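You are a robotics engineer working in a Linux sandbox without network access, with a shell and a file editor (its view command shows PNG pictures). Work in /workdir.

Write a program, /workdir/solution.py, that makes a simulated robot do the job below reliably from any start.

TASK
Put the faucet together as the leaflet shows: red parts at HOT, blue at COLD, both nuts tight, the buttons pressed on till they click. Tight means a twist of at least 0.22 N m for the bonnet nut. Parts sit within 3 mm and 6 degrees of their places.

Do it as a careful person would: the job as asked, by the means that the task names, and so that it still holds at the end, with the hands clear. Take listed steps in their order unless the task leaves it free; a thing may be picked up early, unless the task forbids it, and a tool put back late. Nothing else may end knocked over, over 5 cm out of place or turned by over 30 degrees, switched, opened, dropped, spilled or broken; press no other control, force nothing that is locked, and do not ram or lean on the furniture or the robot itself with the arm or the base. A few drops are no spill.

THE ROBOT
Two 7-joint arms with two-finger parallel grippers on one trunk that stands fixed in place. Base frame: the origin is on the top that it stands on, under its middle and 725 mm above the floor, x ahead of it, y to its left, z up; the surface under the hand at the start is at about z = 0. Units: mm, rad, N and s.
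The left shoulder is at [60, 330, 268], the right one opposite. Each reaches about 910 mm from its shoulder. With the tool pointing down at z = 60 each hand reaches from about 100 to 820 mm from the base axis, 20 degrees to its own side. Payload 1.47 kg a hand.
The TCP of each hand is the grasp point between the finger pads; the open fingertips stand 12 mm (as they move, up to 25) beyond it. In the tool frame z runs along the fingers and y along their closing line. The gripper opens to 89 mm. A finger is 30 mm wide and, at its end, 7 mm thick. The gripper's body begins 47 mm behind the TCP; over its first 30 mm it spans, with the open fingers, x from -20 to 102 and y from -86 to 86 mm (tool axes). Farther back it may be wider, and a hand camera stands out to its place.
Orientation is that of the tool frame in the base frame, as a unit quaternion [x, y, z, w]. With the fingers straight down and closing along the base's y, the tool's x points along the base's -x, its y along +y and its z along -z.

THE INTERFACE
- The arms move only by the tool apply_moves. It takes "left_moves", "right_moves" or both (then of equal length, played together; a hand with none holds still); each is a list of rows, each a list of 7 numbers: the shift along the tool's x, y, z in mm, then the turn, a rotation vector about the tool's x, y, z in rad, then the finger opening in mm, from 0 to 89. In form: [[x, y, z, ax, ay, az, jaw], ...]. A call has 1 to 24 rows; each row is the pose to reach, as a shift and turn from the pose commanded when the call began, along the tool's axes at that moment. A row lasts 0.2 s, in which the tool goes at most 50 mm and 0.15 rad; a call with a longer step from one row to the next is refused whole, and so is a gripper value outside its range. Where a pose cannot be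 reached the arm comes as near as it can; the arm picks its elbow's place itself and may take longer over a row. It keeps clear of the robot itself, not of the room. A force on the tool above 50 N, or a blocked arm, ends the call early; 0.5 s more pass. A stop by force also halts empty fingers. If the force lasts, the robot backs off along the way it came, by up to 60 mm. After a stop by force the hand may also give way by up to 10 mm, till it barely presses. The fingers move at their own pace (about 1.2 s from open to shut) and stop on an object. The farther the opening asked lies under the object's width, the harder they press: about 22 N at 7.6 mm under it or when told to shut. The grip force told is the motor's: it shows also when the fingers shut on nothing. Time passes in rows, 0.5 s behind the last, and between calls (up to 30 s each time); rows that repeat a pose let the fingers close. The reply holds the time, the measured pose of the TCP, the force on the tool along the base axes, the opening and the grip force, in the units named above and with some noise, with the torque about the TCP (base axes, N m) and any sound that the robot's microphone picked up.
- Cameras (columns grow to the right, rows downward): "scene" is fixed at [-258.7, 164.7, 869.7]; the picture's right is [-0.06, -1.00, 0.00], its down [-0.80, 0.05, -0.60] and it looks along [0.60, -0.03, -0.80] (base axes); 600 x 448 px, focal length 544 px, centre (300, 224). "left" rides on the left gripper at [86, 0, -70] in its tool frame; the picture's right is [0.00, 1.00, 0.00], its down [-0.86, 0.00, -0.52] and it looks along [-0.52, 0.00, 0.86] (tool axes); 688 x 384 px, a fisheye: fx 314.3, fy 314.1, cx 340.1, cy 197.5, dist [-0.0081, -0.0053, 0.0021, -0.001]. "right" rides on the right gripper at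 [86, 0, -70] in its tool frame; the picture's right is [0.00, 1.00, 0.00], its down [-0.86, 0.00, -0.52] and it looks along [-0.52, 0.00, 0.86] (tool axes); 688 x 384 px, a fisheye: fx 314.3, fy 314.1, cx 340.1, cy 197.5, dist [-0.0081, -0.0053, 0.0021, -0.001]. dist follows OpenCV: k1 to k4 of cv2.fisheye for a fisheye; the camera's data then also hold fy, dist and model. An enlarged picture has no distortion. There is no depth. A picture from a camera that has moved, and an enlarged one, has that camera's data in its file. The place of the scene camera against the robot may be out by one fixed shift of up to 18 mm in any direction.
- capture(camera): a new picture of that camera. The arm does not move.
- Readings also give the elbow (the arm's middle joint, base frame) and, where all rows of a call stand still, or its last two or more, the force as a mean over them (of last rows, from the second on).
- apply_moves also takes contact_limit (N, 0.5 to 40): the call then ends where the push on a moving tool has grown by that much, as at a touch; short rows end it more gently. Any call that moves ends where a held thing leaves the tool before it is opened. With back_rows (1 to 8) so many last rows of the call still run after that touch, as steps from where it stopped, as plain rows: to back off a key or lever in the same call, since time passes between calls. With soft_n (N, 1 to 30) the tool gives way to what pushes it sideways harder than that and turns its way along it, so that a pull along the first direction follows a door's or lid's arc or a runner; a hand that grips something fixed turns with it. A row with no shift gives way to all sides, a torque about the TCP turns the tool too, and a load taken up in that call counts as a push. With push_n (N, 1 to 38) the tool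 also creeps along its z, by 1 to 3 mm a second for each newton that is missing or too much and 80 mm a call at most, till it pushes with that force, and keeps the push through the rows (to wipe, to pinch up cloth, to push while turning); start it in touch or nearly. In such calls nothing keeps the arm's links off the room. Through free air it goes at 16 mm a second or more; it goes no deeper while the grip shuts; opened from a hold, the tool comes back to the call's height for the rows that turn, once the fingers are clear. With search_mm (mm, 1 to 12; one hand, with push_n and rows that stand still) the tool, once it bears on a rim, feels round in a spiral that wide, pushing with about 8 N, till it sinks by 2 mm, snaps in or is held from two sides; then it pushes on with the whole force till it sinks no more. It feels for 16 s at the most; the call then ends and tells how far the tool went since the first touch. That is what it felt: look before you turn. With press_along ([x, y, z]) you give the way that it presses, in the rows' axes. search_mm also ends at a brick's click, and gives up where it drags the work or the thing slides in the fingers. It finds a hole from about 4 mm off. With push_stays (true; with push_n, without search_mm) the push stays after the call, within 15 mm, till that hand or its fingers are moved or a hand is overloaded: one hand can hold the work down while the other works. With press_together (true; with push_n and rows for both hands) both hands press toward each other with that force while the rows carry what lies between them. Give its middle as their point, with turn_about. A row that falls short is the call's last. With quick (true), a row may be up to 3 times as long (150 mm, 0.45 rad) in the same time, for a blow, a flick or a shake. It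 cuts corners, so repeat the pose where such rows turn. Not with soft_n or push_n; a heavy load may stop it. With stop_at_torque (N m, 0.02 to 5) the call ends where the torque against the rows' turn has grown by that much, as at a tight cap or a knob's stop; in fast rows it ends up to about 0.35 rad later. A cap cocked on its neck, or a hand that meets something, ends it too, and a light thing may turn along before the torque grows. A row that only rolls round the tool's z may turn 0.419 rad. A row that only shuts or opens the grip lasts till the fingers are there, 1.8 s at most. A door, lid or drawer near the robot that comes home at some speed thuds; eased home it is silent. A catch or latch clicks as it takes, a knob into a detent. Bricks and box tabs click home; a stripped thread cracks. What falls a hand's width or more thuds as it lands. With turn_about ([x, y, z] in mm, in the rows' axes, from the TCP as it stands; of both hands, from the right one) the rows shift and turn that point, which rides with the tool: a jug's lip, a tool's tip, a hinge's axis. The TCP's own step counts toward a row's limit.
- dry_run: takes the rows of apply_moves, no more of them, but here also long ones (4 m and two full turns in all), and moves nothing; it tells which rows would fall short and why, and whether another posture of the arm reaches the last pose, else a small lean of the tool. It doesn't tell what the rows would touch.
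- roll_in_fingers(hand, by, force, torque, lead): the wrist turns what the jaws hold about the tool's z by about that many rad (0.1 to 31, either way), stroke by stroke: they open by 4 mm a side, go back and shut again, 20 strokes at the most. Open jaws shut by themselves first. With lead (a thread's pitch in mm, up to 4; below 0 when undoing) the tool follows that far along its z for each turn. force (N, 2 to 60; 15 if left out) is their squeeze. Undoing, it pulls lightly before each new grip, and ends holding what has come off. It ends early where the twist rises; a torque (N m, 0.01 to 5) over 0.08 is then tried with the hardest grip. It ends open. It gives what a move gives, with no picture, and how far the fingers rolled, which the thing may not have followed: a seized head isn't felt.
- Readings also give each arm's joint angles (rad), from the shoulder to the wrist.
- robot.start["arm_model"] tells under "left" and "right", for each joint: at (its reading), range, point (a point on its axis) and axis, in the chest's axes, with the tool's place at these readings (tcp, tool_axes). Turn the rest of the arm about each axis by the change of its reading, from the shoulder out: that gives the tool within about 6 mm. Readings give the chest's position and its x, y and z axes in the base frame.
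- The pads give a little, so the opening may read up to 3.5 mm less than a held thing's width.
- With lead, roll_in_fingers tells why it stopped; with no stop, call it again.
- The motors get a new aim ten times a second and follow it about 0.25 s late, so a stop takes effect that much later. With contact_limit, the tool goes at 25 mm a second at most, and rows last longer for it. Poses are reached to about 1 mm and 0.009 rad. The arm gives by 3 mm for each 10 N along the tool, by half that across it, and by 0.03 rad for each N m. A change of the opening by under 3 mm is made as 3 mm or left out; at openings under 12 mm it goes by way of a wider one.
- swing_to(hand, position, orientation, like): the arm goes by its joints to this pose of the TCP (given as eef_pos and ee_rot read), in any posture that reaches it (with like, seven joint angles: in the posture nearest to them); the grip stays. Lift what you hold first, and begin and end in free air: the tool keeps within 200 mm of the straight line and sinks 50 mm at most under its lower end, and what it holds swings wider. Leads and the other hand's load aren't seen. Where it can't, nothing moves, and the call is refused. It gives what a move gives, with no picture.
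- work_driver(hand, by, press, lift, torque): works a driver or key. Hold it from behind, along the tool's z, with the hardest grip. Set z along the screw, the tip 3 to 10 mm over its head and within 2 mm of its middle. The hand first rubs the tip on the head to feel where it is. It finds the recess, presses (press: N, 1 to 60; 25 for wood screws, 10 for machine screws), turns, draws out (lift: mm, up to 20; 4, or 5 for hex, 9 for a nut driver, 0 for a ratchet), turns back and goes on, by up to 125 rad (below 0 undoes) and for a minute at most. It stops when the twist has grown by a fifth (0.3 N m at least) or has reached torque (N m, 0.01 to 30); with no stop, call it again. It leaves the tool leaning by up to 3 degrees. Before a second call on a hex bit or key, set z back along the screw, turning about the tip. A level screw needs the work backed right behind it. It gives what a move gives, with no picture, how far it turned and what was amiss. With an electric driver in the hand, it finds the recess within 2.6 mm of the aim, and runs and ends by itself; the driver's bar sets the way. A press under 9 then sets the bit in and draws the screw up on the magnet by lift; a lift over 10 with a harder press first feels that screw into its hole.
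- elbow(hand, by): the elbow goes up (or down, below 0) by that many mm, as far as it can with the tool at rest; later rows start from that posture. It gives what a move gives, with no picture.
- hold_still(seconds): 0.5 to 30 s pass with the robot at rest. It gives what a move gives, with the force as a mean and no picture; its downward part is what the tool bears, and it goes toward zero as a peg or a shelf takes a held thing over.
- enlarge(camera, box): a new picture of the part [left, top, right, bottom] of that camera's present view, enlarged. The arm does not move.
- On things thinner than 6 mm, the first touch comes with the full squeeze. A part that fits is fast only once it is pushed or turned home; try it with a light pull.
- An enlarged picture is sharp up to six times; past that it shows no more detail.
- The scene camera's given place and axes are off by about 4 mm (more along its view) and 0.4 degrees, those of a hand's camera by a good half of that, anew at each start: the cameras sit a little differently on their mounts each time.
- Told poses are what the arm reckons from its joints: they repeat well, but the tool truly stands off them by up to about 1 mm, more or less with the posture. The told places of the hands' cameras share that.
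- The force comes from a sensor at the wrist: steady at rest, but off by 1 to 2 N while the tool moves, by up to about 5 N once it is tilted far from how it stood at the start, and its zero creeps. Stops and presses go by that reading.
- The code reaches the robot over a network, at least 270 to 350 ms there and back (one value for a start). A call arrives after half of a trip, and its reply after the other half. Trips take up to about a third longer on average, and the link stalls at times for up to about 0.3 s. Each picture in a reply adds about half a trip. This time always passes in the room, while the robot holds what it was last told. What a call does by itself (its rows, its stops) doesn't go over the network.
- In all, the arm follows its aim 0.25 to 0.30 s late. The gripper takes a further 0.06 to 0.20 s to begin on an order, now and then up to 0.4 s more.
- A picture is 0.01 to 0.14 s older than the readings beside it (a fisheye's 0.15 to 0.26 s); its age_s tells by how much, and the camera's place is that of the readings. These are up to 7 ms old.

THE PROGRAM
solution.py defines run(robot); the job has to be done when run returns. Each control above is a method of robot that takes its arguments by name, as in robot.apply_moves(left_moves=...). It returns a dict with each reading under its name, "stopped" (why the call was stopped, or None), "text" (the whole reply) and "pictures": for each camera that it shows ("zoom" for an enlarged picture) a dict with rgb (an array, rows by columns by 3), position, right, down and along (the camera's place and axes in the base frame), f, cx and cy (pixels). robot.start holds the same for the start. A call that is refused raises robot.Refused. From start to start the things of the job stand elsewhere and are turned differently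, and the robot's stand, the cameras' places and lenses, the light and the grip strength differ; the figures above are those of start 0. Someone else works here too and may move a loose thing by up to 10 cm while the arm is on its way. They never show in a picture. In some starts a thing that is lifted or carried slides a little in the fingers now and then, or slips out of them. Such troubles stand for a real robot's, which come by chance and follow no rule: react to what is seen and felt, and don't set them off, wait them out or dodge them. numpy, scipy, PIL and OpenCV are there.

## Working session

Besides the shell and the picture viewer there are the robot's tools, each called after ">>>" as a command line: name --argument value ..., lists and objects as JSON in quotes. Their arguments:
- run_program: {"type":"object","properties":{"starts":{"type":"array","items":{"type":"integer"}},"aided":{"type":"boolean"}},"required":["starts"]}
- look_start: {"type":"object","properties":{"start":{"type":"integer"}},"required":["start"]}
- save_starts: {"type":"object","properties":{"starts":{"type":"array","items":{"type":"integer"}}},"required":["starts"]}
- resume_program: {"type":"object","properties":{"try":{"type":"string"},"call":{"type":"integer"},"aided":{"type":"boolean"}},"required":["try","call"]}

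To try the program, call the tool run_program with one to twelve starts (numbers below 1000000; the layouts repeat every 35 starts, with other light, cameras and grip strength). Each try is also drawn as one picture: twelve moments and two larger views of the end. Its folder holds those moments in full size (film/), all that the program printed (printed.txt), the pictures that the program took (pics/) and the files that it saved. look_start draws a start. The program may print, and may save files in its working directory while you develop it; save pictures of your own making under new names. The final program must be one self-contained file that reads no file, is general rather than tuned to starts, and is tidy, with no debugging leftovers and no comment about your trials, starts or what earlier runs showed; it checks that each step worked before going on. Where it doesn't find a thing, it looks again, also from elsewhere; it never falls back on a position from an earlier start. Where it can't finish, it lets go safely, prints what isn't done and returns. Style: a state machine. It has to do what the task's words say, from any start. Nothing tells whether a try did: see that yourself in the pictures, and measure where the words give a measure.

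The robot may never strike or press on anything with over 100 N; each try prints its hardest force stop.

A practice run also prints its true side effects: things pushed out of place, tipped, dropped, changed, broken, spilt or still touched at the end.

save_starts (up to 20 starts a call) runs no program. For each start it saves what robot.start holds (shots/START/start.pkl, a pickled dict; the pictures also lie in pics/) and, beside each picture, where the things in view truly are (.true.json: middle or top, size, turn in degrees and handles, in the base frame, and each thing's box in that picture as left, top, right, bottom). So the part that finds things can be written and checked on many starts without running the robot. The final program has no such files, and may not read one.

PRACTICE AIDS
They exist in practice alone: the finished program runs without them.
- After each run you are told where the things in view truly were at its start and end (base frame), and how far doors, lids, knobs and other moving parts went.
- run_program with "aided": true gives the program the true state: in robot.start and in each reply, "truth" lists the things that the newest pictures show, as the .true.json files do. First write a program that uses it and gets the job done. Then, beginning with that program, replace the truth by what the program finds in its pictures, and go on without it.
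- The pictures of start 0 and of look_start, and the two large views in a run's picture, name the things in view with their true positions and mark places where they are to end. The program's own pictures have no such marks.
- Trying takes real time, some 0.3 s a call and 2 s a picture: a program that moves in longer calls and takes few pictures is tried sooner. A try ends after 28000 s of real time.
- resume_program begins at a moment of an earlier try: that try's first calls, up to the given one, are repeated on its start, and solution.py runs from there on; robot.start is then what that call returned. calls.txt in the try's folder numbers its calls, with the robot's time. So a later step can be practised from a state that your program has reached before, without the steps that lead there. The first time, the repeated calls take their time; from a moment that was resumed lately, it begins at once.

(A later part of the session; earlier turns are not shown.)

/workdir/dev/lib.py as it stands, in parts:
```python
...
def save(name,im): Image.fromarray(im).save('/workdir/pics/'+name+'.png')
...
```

```bash
cd /workdir/dev; cat p9_job.py
```

```text
# --------------------------------------------------------------------------
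# Taking stock of the loose parts
# --------------------------------------------------------------------------

def locate(part, closeup, place, reach):
    """Sets the pose of a part that lies near the place; returns the match, or None if it isn't there."""
    shape, place = part.looks, at_height(place, part.ground)
    match = closeup.fit_resting(shape, place, shape.rests[shape is ROD.shape:], reach, part.pose)
    note("locate", part, match)  #dev
    part.level = part.ground
    if match.support < 0.82 and match.filled > 0 and shape is part.kind.shape:
        leaning = closeup.fit_leaning(shape, place, reach, part.pose)
        foot = leaning.pose.world(shape.points)[:, 2].min()
        note("  leaning", leaning, foot)  #dev
        if leaning.credible() and leaning.support > max(0.72, match.support + 0.12) and -10 < foot - part.ground < 20:
            match = leaning
            if foot < part.ground + 8:
                sight = match.pose.world(shape.middle) - closeup.view.position
                match.pose = match.pose.moved(sight * (part.ground - foot) / sight[2])
            else:
                part.level = foot
    if not match.credible():
        return None
    part.pose, part.merit = match.pose, match.score + 0.01 * shape.size
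    if part.kind is BUTTON and part.level_axis():
        middle = part.middle()
        yaw = read_letter(closeup.view, middle + BUTTON.shape.middle, part.paint)
        part.lettered = yaw is not None
        axes = spin(yaw) if part.lettered else turn([0.0, math.pi, 0.0])
        part.pose = BUTTON.shape.resting(axes, at_height(middle, part.level))
    return match


def spun(part, closeup, pose):
    """The pose of a held part, turned about its axis as its lugs or its letter show."""
    shape = part.kind.shape
    if part.kind is CARTRIDGE:
        return closeup.by_lugs(shape, pose)
    yaw = read_letter(closeup.view, pose.world(shape.height * UP), part.paint) if part.lettered else None
    if yaw is None:
        return pose
    return pose.turned(wrap(yaw - bearing(pose.axes[:, 0])) * pose.axes[:, 2], pose.origin)


def identify(bench, arm, places, kinds, reach, support=0.0):
    """Adds the part of one of these kinds that lies near one of the places; tells whether there is one."""
    size = max(kind.shape.size for kind, _ in kinds)
    closeup = bench.closeup(arm, places[0] + 10 * UP, reach + max(size, 37), kinds[0][1])
    found = []
    for (kind, paint), place in itertools.product(kinds, places):
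        part = Part(kind, paint, None, place[2])
        match = locate(part, closeup, place, reach)
        if match and match.support > support and bench.bears(part):
            found.append(part)
    if found:
        bench.enter(max(found, key=lambda part: part.merit))
    return bool(found)


def take_stock(bench, arm, look, feet):
    """Adds the things in the arm's wide view to those that are known."""
    for pixel, kinds, area in bench.spot(look, feet):
        places = bench.levels(look.view, pixel)
        if bench.knows(look.view, pixel) or not places:
            continue
        known = area < 2400 and identify(bench, arm, places, kinds, 45 if kinds[0][0] is ROD else 25)
        if not known and kinds[0][1] and area > 1000:
            bench.note_stranger(look.view, pixel)
            note("stranger", look.view.on_level(pixel, 40), area)  #dev


# --------------------------------------------------------------------------
# The job
# --------------------------------------------------------------------------

class Job:
    """Each state does its piece of the work and returns the next state; a Setback leads to recover."""

    STATIONS = ((330, 170, 540), (250, 170, 560), (430, 170, 560))
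    PATIENCE = 14
    MARGINS = ((10, 1.5), (3, 0.5), (1, -1.5))
    TORQUES = (0.34, 0.34, 0.34, 0.34, 0.28)

    def __init__(self, robot):
        self.robot = robot
        self.arms = [Arm(robot, "left", 1), Arm(robot, "right", -1)]
        self.bench = self.mover = self.planner = self.steps = None
        self.arm = self.part = self.grasp = self.margin = self.hint = self.resume = None
        self.attempts, self.turned, self.tight = 0, False, False
        self.troubles = (Setback, robot.Refused, ValueError, cv2.error)

    @property
    def step(self):
        return self.steps[0]

    # ---- states that look

    def survey(self):
        """Finds the faucet, the leaflet, the block and the parts from above."""
        looks = [Colours(arm.view(arm.lens)) for arm in self.arms]
        for x, y, z in self.STATIONS:
            for arm in 2 * sorted(self.arms, key=lambda arm: arm.sign * arm.tool.origin[1]):
                axes = pointing_down(math.pi, LOOK_DOWN)
                station = Pose([x, arm.sign * y, z] - axes @ arm.mount.origin, axes)
                if station.distance_to(arm.tool) > 5:
                    with contextlib.suppress(self.robot.Refused):
                        arm.swing(station, arm.posture(station))
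            looks += [Colours(arm.capture()) for arm in self.arms]
            faucet, hot = find_faucet(looks) or (None, None)
            if faucet:
                beside = near(faucet.origin, 600) & ~near(faucet.world([*BOARD_MIDDLE, 0]), 120)
                leaflet, block = find_leaflet(looks, faucet), find_block(looks, beside)
                if leaflet and block:
                    break
        else:
            raise Setback("the faucet, its leaflet or the block isn't in sight")
        note("survey", faucet.origin, math.degrees(faucet.yaw), hot, block.origin, leaflet.origin)  #dev
        self.bench = Bench(faucet, leaflet, block, looks)
        self.mover = Mover(self.robot, self.arms, self.bench)
        self.planner = Planner(self.mover)
        sides = ((hot, "HOT"), (-hot, "COLD"))
        self.steps = [Step(kind, *side) for kind in KINDS[:-1] for side in sides] + [Step(ROD, 0, "the middle")]
        self.bench.note_rod()
        for arm, look in zip(self.arms, looks[-2:]):
            take_stock(self.bench, arm, look, [other.foot() for other in self.arms])
        return self.sight_seats

    def sight_seats(self):
        """Each arm finds the seats from several sides, and with them how its camera sits."""
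        for arm in self.arms:
            if arm.faucet is None:
                self.arm = arm
                arm.mount_error, arm.faucet = self.seats_by(arm)
                self.bench.faucet = arm.faucet
        self.look_round(lambda: all(self.bench.missing(step.kind, step.paint) <= 0 for step in self.steps),
                        self.bench.faucet.origin, 350, 6)
        return self.choose

    def search(self):
        """Looks for the step's part, first where it was last; parts that it may have been taken for are seen anew."""
        bench = self.bench
        bench.unseen = bench.open_ground.copy()
        for part in bench.loose:
            part.doubted = part.paint == self.step.paint and not part.mounted
        hint = bench.faucet.origin if self.hint is None else self.hint
        if self.look_round(self.in_stock, hint, 200, 2) or self.comb() or self.look_round(self.in_stock, hint, 250, 14):
            return self.choose
        self.step.setbacks += 3
        self.step.searches += 1
        raise Setback(f"the part for the {self.step} isn't in sight")

    # ---- states that fetch a part

    def choose(self):
        """Picks out the next part and a grip on it."""
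        if not self.steps or max(self.step.setbacks, self.step.regrips) >= self.PATIENCE:
            return self.finish
        self.bench.allowance, self.margin = self.MARGINS[0]
        hemmed = self.planner.hemmed_in(self.steps)
        self.grasp = hemmed and self.planner.best_grasp([hemmed], None, self.arm, self.margin)
        if self.grasp:
            return self.pick
        parts = self.bench.stock(self.step)
        if not parts or not (self.in_stock() or self.step.searches):
            return self.search
        for self.bench.allowance, self.margin in self.MARGINS:
            self.grasp = self.planner.best_grasp(parts, self.step, self.arm, self.margin)
            if self.grasp:
                return self.pick
        self.forget(parts[0])
        raise Setback(f"there is no way to grip the {parts[0]}")

    def pick(self):
        """Looks at the part from close by, grips it and lifts it."""
        grasp, step = self.grasp, self.step
        arm, part = self.arm, self.part = grasp.arm, grasp.part
        wanted = step if step.takes(part) else None
        arm.grip(grasp.opening)
        step.shunned.append(grasp)
        self.mover.travel(arm, grasp.hover)
        step.shunned.pop()
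        if not part.mounted:
            self.sight_part(grasp)
        grasp = self.grasp = grasp.renewed()
        if not grasp.approach(self.mover.room(part), self.margin - 1) or not self.planner.leads_on(grasp, wanted):
            raise Setback(f"the {part} needs another grip")
        arm.grip(grasp.opening)
        way = arm.way(grasp.tool, 5, grasp.hover)
        reached = arm.follow(arm.way(way[1]) + way[2:] + [grasp.tool], contact_limit=6)
        self.forget(part)
        if not reached:
            step.shunned.append(grasp)
            arm.go(grasp.hover)
            raise Setback(f"the hand didn't get down to the {part}")
        tool = arm.tool
        arm.grip(0)
        if not grasp.holds_at(arm.width):
            step.shunned.append(grasp)
            arm.let_go()
            arm.go(grasp.hover)
            raise Setback(f"the fingers didn't close on the {part}")
        arm.held, arm.held_width, arm.in_hand = part, arm.width, grasp.in_hand(tool)
        self.attempts, self.turned, self.tight = 0, False, False
        self.sight_grip(arm)
        if part.looks is not part.kind.shape:
            part.looks, self.bench.rod_in_sleeve = part.kind.shape, False
        if part.mounted and not arm.go(arm.aim.moved(15 * UP), step=5, contact_limit=12):
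            return self.check
        arm.go(grasp.hover, step=15)
        return self.insert if wanted and grasp.direct() else self.set_down

    def set_down(self):
        """Puts the held part upright on a free spot, to be gripped anew."""
        arm, part = self.arm, self.part
        self.inspect(arm)
        tools = itertools.islice(self.planner.resting_places(arm, part, arm.in_hand, arm.width), 12)
        tool = next((tool for tool in tools if self.mover.reach(arm, tool.moved(60 * UP))), None)
        if tool is None:
            raise Setback(f"there is no place to set the {part} down")
        arm.follow([tool.moved(z * UP) for z in (35, 20, 14, 11, 8, 6, 4, 2, 0, -1)], contact_limit=3)
        part.pose = part.kind.shape.settled(arm.tool.carrying(arm.in_hand))
        part.ground, part.level, part.mounted = 0.0, 0.0, False
        arm.let_go()
        arm.go(arm.aim.moved(70 * UP), step=20)
        self.bench.loose.append(part)
        self.bench.used.append(at_height(part.middle(), 0))
        self.step.regrips += 1
        self.step.setbacks = min(self.step.setbacks, self.PATIENCE - 5)
        return self.choose

    # ---- states that fit a part

    def insert(self):
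        """Lowers the held part into or onto its place."""
        arm, kind = self.arm, self.step.kind
        self.attempts += 1
        self.line_up(arm)
        self.inspect(arm)
        tool = self.line_up(arm)
        entry = kind.entry - kind.rest
        heights = {entry + z for z in (16, 12, 8, 5, 2.5, 0, -2, -4)} | {*np.arange(9, entry, 3.5), *range(-5, 10, 2)}
        arm.go(tool.moved((entry + 20) * UP))
        arm.follow([tool.moved(z * UP) for z in sorted(heights, reverse=True)], contact_limit=4)
        note("excess", self.excess())  #dev
        arm.heard = ""
        if self.excess() > 1.5:
            arm.push(8, search_mm=4)
            note("excess after search", self.excess())  #dev
            if self.excess() < entry - 2:
                arm.go(Pose(arm.aim.origin, tool.axes), contact_limit=6)
        if self.excess() > {NUT: 3.0, BUTTON: 2.0}.get(kind, 10.0):
            raise Setback(f"the {self.step} doesn't go down")
        if kind is ROD and not self.captive(arm):
            raise Setback("the rod has missed its tube")
        self.part.pose, self.part.level = tool.carrying(arm.in_hand), kind.rest
        self.resume = self.check
        return {NUT: self.tighten, BUTTON: self.click}.get(kind, self.check)

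    def tighten(self):
        """Runs the nut down its thread and twists it tight; a twist that comes too soon is tried again."""
        arm, level = self.arm, self.part.level
        self.resume, self.turned, self.tight = self.check, True, False
        if arm.jaw == 0:
            arm.push(4, rows=2)
        for torque in self.TORQUES:
            self.surround_nut(arm, max(level, NUT.home))
            rolled, reason = arm.screw(24, torque=torque)
            level -= rolled * THREAD_LEAD / (2 * math.pi)
            if "twist" in reason and (level < NUT.home - 0.15 or rolled < 0.6):
                self.tight = True
                break
        return self.check

    def loosen(self):
        """Runs a nut that has stuck on the way back off its thread, to be started anew."""
        arm, self.resume = self.arm, self.check
        self.surround_nut(arm, self.part.level)
        if any("come off" in arm.screw(-24)[1] for _ in range(2)):
            arm.grip(0)
        self.part.level = NUT.rest
        return self.tighten

    def click(self):
        """Presses the button on."""
        self.press(self.arm, (9, 13))
        note("heard", self.arm.heard)  #dev
        return self.check

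    def check(self):
        """Lets go of the part and feels whether it is home."""
        arm, step, part = self.arm, self.step, self.part
        kind, self.resume = step.kind, self.check
        if arm.held:
            arm.let_go()
        self.mover.rise(arm, kind.home + kind.shape.height + 60)
        log_truth(arm, part, part.pose)  #dev
        excess = self.feel_top(arm)
        note("check", part, "felt", excess)  #dev
        if kind is BUTTON and excess is not None and abs(excess) < 5:
            self.press(arm, (12, 20))
            excess = min(excess, 0.0) if "snap" in arm.heard else excess
        self.mover.rise(arm, CRUISE + 8)
        self.resume, self.hint = None, step.place(arm.faucet, 0)
        if excess is None or excess < -4:
            raise Setback(f"the {step} isn't there")
        home = excess < 2.2
        part.level = kind.home + excess * (not home)
        part.pose = Pose(step.place(arm.faucet, part.level), part.pose.axes)
        if home and (self.tight or kind is not NUT):
            self.bench.placed.append(part)
            self.steps.pop(0)
            self.hint, self.bench.used = None, []
            return self.choose
        part.mounted = True
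        if kind is NUT and part.engaged():
            self.resume = self.loosen if self.turned and not home else self.tighten
            raise Setback(f"the {step} isn't tight")
        self.bench.loose.append(part)
        if kind is CARTRIDGE:
            part.pose = part.pose.turned(QUARTER * UP, part.pose.origin)
        raise Setback(f"the {step} sits {excess:.1f} mm high")

    # ---- states for trouble and for the end

    def after(self, setback):
        """The state that follows a setback; work on a part that is at its place is taken up where resume says."""
        print(f"Setback: {setback}.")
        if not self.steps:
            return self.finish
        arm, step = self.arm, self.step
        step.setbacks += 1
        if isinstance(setback, Dropped):
            self.hint, arm.held, arm.heard = arm.tool.carrying(arm.in_hand).origin, None, ""
            if step.takes(self.part) and apart(self.hint, step.place(arm.faucet, 0)) < 10:
                self.part.pose, self.resume = step.result(arm.faucet).pose, self.check
        return self.give_up if step.setbacks >= self.PATIENCE else self.resume or self.recover

    def recover(self):
        """Gets the hand into free air and takes the step up again."""
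        arm = self.arm
        if arm and arm.held:
            self.mover.rise(arm, HOVER)
            return self.insert if 0 < self.attempts < 3 else self.set_down
        if arm:
            self.mover.rise(arm, 100)
        return self.choose if all(arm.faucet for arm in self.arms) else self.sight_seats

    def give_up(self):
        """Sets down what is still held: on a free spot, or else right below the hand."""
        arm = self.arm
        if arm and arm.held:
            with self.whatever_happens():
                self.mover.rise(arm, HOVER)
                self.set_down()
        if arm and arm.held:
            with self.whatever_happens():
                arm.go(Pose(at_height(arm.aim.origin, 0), arm.aim.axes), step=5, contact_limit=3)
            with self.whatever_happens():
                arm.let_go()
        return self.finish

    def finish(self):
        """Takes the hands clear and tells what is left to do."""
        for arm in self.arms if self.bench else ():
            other = self.mover.other(arm)
            with self.whatever_happens():
                if not arm.parked:
                    self.mover.rise(arm, CRUISE + 8)
                    self.mover.park(arm, self.mover.parking_places(arm, other.solids(other.joints)))
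        if self.steps == []:
            print("The faucet is put together.")
        else:
            print("Not done:", ", ".join(map(str, self.steps or ["the whole faucet"])))

    # ---- pieces of the states

    def whatever_happens(self):
        return contextlib.suppress(*self.troubles)

    def in_stock(self):
        return self.bench.missing(self.step.kind, self.step.paint) <= 0

    def forget(self, part):
        self.bench.loose.remove(part)
        self.hint = part.middle()

    def seats_by(self, arm):
        """The error in the mount of the arm's camera, and the faucet's frame as that arm finds it."""
        faucet, room, sightings = self.bench.faucet, self.mover.room(), []
        outward = bearing(faucet.origin - arm.chain.shoulder)
        for yaw, height in zip((135, 45, -45, -135, -90, 0, 90, 150), 2 * (230, 165, 165, 230)):
            tool = Pose(faucet.world([0, 0, height]), pointing_down(outward + arm.sign * math.radians(yaw)))
            if fits(arm, room, tool, 89, 15) is None:
                continue
            self.mover.travel(arm, tool)
            picture = arm.enlarge(faucet.world([0, 0, SEAT_TOP]), 78)
            view = arm.view(picture)
            for side in (1, -1):
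                bore = find_bore(view, faucet.world([0, side * SEAT_OFFSET, SEAT_TOP]), faucet.yaw)
                if bore is not None:
                    sightings.append((picture, arm.tool.axes, side, view.project(bore)))
            found = len(sightings) >= 7 and calibrate(sightings, faucet)
            if found:
                return found
        raise Setback(f"the {arm.name} camera doesn't make out the seats")

    def look_round(self, content, hint, spread, looks):
        """Looks at unseen ground round the hint till content() holds."""
        for _ in range(looks):
            place = None if content() else self.bench.next_sight(hint, spread)
            if place is None:
                break
            next(self.looks_at(place, self.step.searches, 3), None)
        return content()

    def looks_at(self, place, first, count):
        """Looks at the place from one vantage after the other, yielding after each look."""
        for self.arm, tool in itertools.islice(self.mover.vantages(place, self.arm), first, first + count):
            if self.mover.reach(self.arm, tool):
                self.look(self.arm)
                yield self.arm

    def comb(self):
        """Goes over the wooden tops, where pale parts don't stand out in a wide view."""
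        kinds = [(self.step.kind, self.step.paint)]
        for spots, views in zip(self.bench.tops(), (3, 1)):
            for arm in self.looks_at(np.mean(spots, 0), self.step.searches, views):
                for spot in spots:
                    if self.in_stock() or identify(self.bench, arm, [spot], kinds, 48, support=0.7) and self.in_stock():
                        return True
        return False

    def look(self, arm):
        """Takes stock of what the arm's camera shows."""
        bench = self.bench
        arm.grip(89)
        look = Colours(arm.capture())
        rod_lost = bench.rod_in_sleeve and bench.missing(ROD, None) > 0
        if rod_lost and (block := find_block([look], near(bench.block.origin, 150))):
            bench.block = block
            bench.note_rod()
        take_stock(bench, arm, look, [other.foot() for other in self.arms])

    def sight_part(self, grasp):
        """Renews the pose of the part that the hand hovers over."""
        part, before = grasp.part, grasp.part.pose
        closeup = self.bench.closeup(grasp.arm, part.middle(), part.kind.shape.size + 22, part.paint)
        if locate(part, closeup, part.middle(), 18):
            if abs(part.pose.tilt() - before.tilt()) > 0.5:
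                self.step.shunned.append(grasp)
                raise Setback(f"the {part} lies otherwise than it seemed")
        elif not self.step.shuns(part):
            self.step.shunned.append(grasp)
            self.forget(part)
            raise Setback(f"the {part} is no longer where it was")

    def sight_grip(self, arm):
        """Sees how the part has come to sit in the fingers, before it is lifted."""
        shape, expected = arm.held.looks, arm.tool.carrying(arm.in_hand)
        closeup = self.bench.closeup(arm, expected.world(shape.middle), shape.size + 14, arm.held.paint)
        match = closeup.fit_gripped(shape, arm.tool, arm.width, expected)
        note("gripped", match.support, (match.pose.origin - expected.origin) @ arm.tool.axes)  #dev
        if match.support > 0.55:
            arm.in_hand = arm.tool.inverse().carrying(spun(arm.held, closeup, match.pose))

    def inspect(self, arm):
        """Sees whether the part has slid in the fingers, and how."""
        part, former = arm.held, arm.tool.carrying(arm.in_hand)
        shape, pivot = part.kind.shape, former.world(self.grasp.point)
        closeup = self.bench.closeup(arm, former.world(shape.middle), shape.size + 14, part.paint)
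        stiffness = 0.15 if self.attempts % 2 == 0 else 0.8
        part.pose = spun(part, closeup, closeup.fit_carried(shape, arm.tool, arm.width, former, pivot, stiffness))
        log_truth(arm, part, part.pose)  #dev
        note("carried", (part.pose.world(self.grasp.point) - pivot) @ arm.tool.axes, np.degrees(rotvec(part.pose.axes @ former.axes.T) @ arm.tool.axes))  #dev
        arm.in_hand = arm.tool.inverse().carrying(part.pose)

    def line_up(self, arm):
        """Brings the held part over its place; returns the tool's pose that puts it there."""
        goal = self.planner.placing(arm, arm.held, arm.in_hand, arm.width, self.step)
        if goal is None:
            self.attempts = 0
            raise Setback(f"the hand has no room at the {self.step}")
        tool = goal.carrying(arm.in_hand.inverse())
        hover = tool.moved((HOVER - self.step.kind.rest) * UP)
        if hover.distance_to(arm.aim) > 25 or hover.angle_to(arm.aim) > 0.3:
            self.mover.travel(arm, hover)
        return tool

    def excess(self):
        """How far the held part is above the height at which it should come to rest."""
        return self.arm.tool.carrying(self.arm.in_hand).origin[2] - self.step.kind.rest

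    def captive(self, arm):
        """Whether the held part is held from both sides."""
        middle, blocked = arm.aim, []
        for side in (1, -1):
            blocked.append(not arm.go(middle.moved(side * 4.5 * middle.axes[:, 1]), step=0.75, contact_limit=2.5))
            note("wiggle", (arm.tool.origin - middle.origin) @ middle.axes)  #dev
            arm.go(middle)
        return all(blocked)

    def over_place(self, arm, height, width):
        """The upright pose of the tool with the fingertips at a height over the step's place."""
        return Pose(self.step.place(arm.faucet, height + tip_depth(width)), pointing_down(yaw_of(arm.aim.axes)))

    def surround_nut(self, arm, level):
        """Sets the fingers squarely round a nut whose foot is at that level, unless they are there."""
        centred = self.over_place(arm, level + NUT.floor, 2 * NUT.shape.radius)
        for _ in range(3):
            if centred.distance_to(arm.tool) < 2 and arm.tool.tilt() > math.pi - 0.03:
                break
            arm.held = None
            arm.grip(2 * NUT.shape.radius + PLAY)
            arm.go(centred, step=4, contact_limit=6)

    def feel_top(self, arm):
        """How far the top of the step's part is above its due height, or None if the fingertips meet nothing."""
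        kind = self.step.kind
        arm.grip(kind.straddle)
        tool = self.over_place(arm, kind.home + kind.shape.height, arm.width)
        arm.go(tool.moved(60 * UP))
        met = not arm.follow([tool.moved(z * UP) for z in (*range(55, 9, -5), *range(8, -6, -2))], contact_limit=3)
        return arm.tool.origin[2] - tool.origin[2] if met else None

    def press(self, arm, forces):
        """Presses with one force after the other till a snap is heard."""
        for force in forces:
            if "snap" not in arm.heard:
                arm.push(force, rows=4)


def run(robot):
    job = Job(robot)
    log_start(job)  #dev
    state = job.survey
    while state:
        note("STATE", getattr(state, "__name__", ""), job.steps and job.step)  #dev
        try:
            state = state()
        except job.troubles as setback:
            if not isinstance(setback, (Setback, robot.Refused)): note(__import__("traceback").format_exc())  #dev
            note("SETBACK", setback)  #dev
            state = job.after(setback)
```

View /workdir/runs/021_start28/film.png

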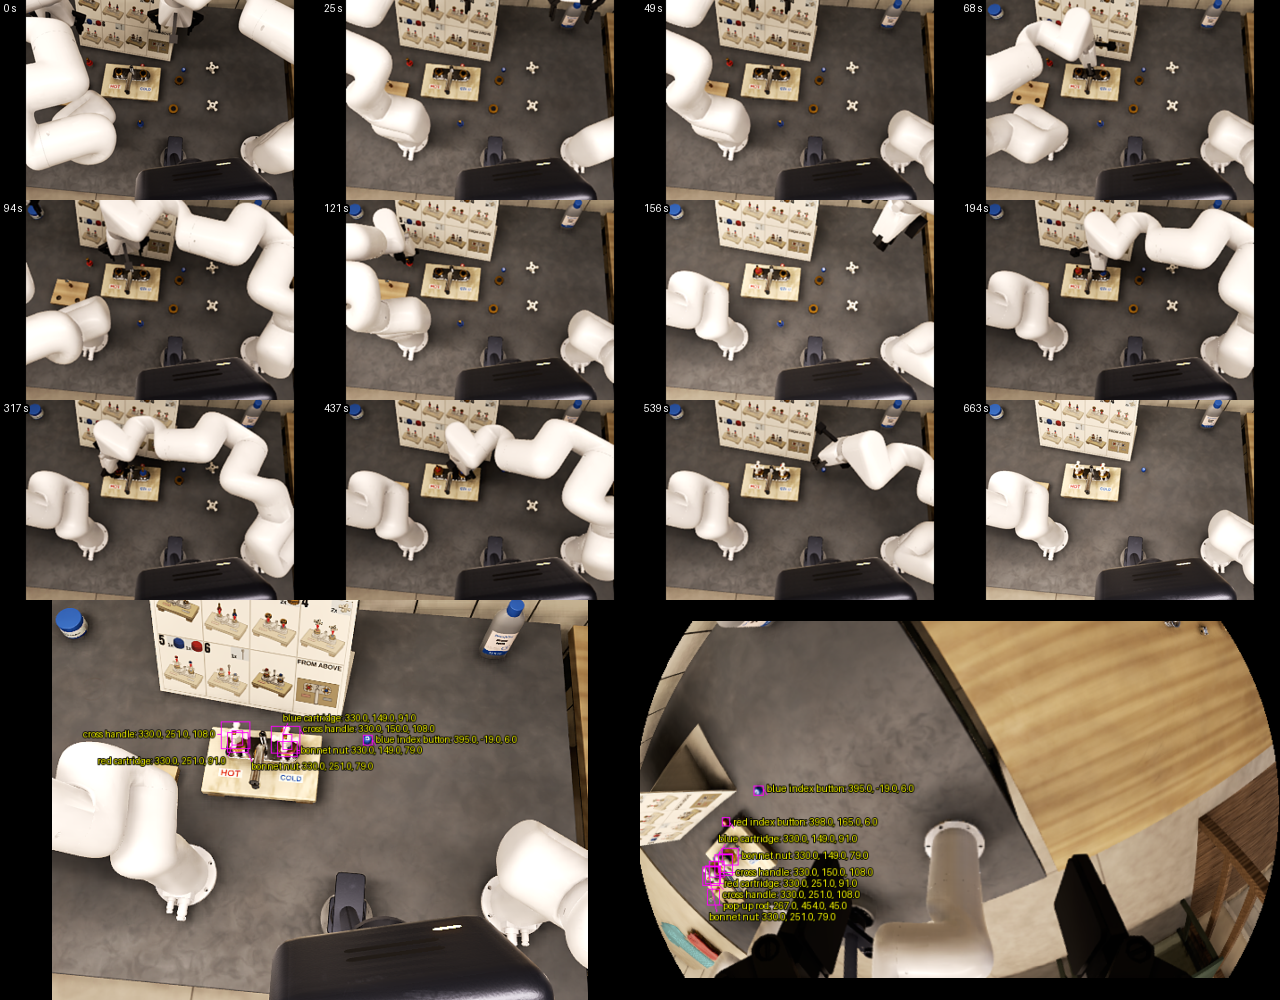

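```bash
cd /workdir/runs/021_start28; ls pics | grep -v json | tr '\n' ' '; echo; tail -70 calls.txt | cut -c1-160
```

```text
000_left.png 000_right.png 000_scene.png 004_left.png 005_right.png 008_zoom.png 009_zoom.png 010_zoom.png 011_zoom.png 013_zoom.png 014_zoom.png 015_zoom.png 016_zoom.png 018_zoom.png 019_zoom.png 020_zoom.png 021_zoom.png 023_zoom.png 026_zoom.png 027_zoom.png 028_zoom.png 029_zoom.png 036_zoom.png 040_zoom.png 043_zoom.png 047_zoom.png 053_zoom.png 056_zoom.png 060_zoom.png 064_zoom.png 069_zoom.png 078_zoom.png 083_zoom.png 088_zoom.png 105_zoom.png 110_zoom.png 116_zoom.png 130_zoom.png 135_zoom.png 141_zoom.png 160_zoom.png 164_zoom.png 169_zoom.png 186_zoom.png 191_zoom.png 196_zoom.png 210_zoom.png 214_zoom.png 219_zoom.png 231_right.png 233_zoom.png 234_zoom.png 235_zoom.png 237_right.png 239_zoom.png 240_zoom.png 241_zoom.png 243_right.png 245_zoom.png 246_zoom.png 247_zoom.png 250_right.png 252_zoom.png 253_zoom.png 254_zoom.png 256_right.png 258_zoom.png 259_zoom.png 260_zoom.png 262_right.png 264_zoom.png 265_zoom.png 266_zoom.png 268_right.png 271_zoom.png 272_zoom.png 273_zoom.png 275_right.png 277_zoom.png 278_zoom.png 279_zoom.png 281_right.png 283_zoom.png 284_zoom.png 285_zoom.png 287_right.png 289_zoom.png 290_zoom.png 293_right.png 295_zoom.png 296_zoom.png 297_zoom.png 299_right.png 301_zoom.png 302_zoom.png 304_right.png 306_zoom.png 307_zoom.png 308_zoom.png 
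199 549.0 s capture
200 550.6 s hold_still
201 550.9 s enlarge
202 552.3 s enlarge
203 554.4 s enlarge
204 558.2 s swing_to
205 558.5 s capture
206 560.2 s hold_still
207 560.5 s enlarge
208 562.0 s enlarge
209 563.9 s enlarge
210 567.8 s swing_to
211 568.1 s capture
212 569.7 s hold_still
213 570.0 s enlarge
214 571.5 s enlarge
215 573.5 s enlarge
216 577.3 s swing_to
217 577.6 s capture
218 579.2 s hold_still
219 579.5 s enlarge
220 581.0 s enlarge
221 583.0 s enlarge
222 586.7 s swing_to
223 587.0 s capture
224 588.6 s hold_still
225 589.0 s enlarge
226 590.4 s enlarge
227 592.3 s enlarge
228 596.0 s swing_to
229 596.4 s capture
230 598.0 s hold_still
231 598.3 s enlarge
232 599.6 s enlarge
233 601.7 s enlarge
234 605.7 s swing_to
235 606.0 s capture
236 607.5 s hold_still
237 607.9 s enlarge
238 609.3 s enlarge
239 611.2 s enlarge
240 615.0 s swing_to
241 615.4 s capture
242 617.0 s hold_still
243 617.3 s enlarge
244 618.8 s enlarge
245 620.7 s enlarge
246 624.6 s swing_to
247 624.9 s capture
248 626.5 s hold_still
249 626.8 s enlarge
250 628.2 s enlarge
251 633.0 s swing_to
252 633.4 s capture
253 634.9 s hold_still
254 635.2 s enlarge
255 636.7 s enlarge
256 638.8 s enlarge
257 642.8 s swing_to
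258 643.0 s capture
259 644.6 s hold_still
260 645.0 s enlarge
261 646.5 s enlarge
262 651.4 s swing_to
263 651.8 s capture
264 653.4 s hold_still
265 653.7 s enlarge
266 655.2 s enlarge
267 657.1 s enlarge
268 662.7 s swing_to
```

```bash
cd /workdir/runs/021_start28; python3 -c "
from PIL import Image, ImageDraw
names=['008','009','010','011','013','014','015','016','018','019','020','021','023','233','234','235','239','240','241','245']
W=320;H=240
im=Image.new('RGB',(W*5,H*4))
for i,n in enumerate(names):
    p=Image.open(f'pics/{n}_zoom.png').convert('RGB'); p.thumbnail((W,H))
    ImageDraw.Draw(p).text((3,3),n,fill=(0,255,0))
    im.paste(p,(i%5*W,i//5*H))
im.save('/workdir/pics/z.png')
"; head -75 calls.txt | tr '\n' ';'
```

```text
1 1.9 s swing_to;2 9.1 s swing_to;3 9.5 s capture;4 10.0 s capture;5 15.0 s hold_still;6 15.4 s enlarge;7 17.0 s enlarge;8 18.4 s enlarge;9 20.0 s enlarge;10 21.6 s enlarge;11 23.6 s enlarge;12 24.3 s enlarge;13 25.4 s enlarge;14 26.5 s enlarge;15 29.1 s enlarge;16 30.2 s enlarge;17 31.3 s enlarge;18 33.9 s enlarge;19 37.4 s hold_still;20 37.7 s enlarge;21 40.4 s enlarge;22 41.0 s enlarge;23 43.8 s enlarge;24 49.4 s swing_to;25 56.2 s swing_to;26 57.5 s hold_still;27 57.9 s enlarge;28 61.0 s swing_to;29 62.4 s hold_still;30 62.7 s enlarge;31 65.8 s swing_to;32 67.2 s hold_still;33 67.5 s enlarge;34 70.6 s swing_to;35 72.0 s hold_still;36 72.3 s enlarge;37 76.4 s swing_to;38 80.1 s swing_to;39 81.5 s hold_still;40 81.8 s enlarge;41 85.0 s swing_to;42 86.3 s hold_still;43 86.6 s enlarge;44 89.7 s swing_to;45 91.0 s hold_still;46 91.4 s enlarge;47 94.5 s swing_to;48 95.8 s hold_still;49 96.1 s enlarge;50 99.9 s apply_moves;51 101.4 s swing_to;52 102.8 s hold_still;53 103.1 s enlarge;54 104.7 s apply_moves;55 106.8 s apply_moves;56 108.4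 s swing_to;57 112.1 s swing_to;58 114.3 s swing_to;59 115.6 s hold_still;60 116.0 s enlarge;61 120.8 s apply_moves;62 122.5 s apply_moves;63 123.9 s hold_still;64 124.2 s enlarge;65 126.3 s apply_moves;66 128.8 s swing_to;67 130.1 s hold_still;68 130.5 s enlarge;69 131.9 s apply_moves;70 136.8 s apply_moves;71 138.3 s apply_moves;72 140.1 s apply_moves;73 141.5 s apply_moves;74 142.6 s apply_moves;75 147.1 s apply_moves;
```

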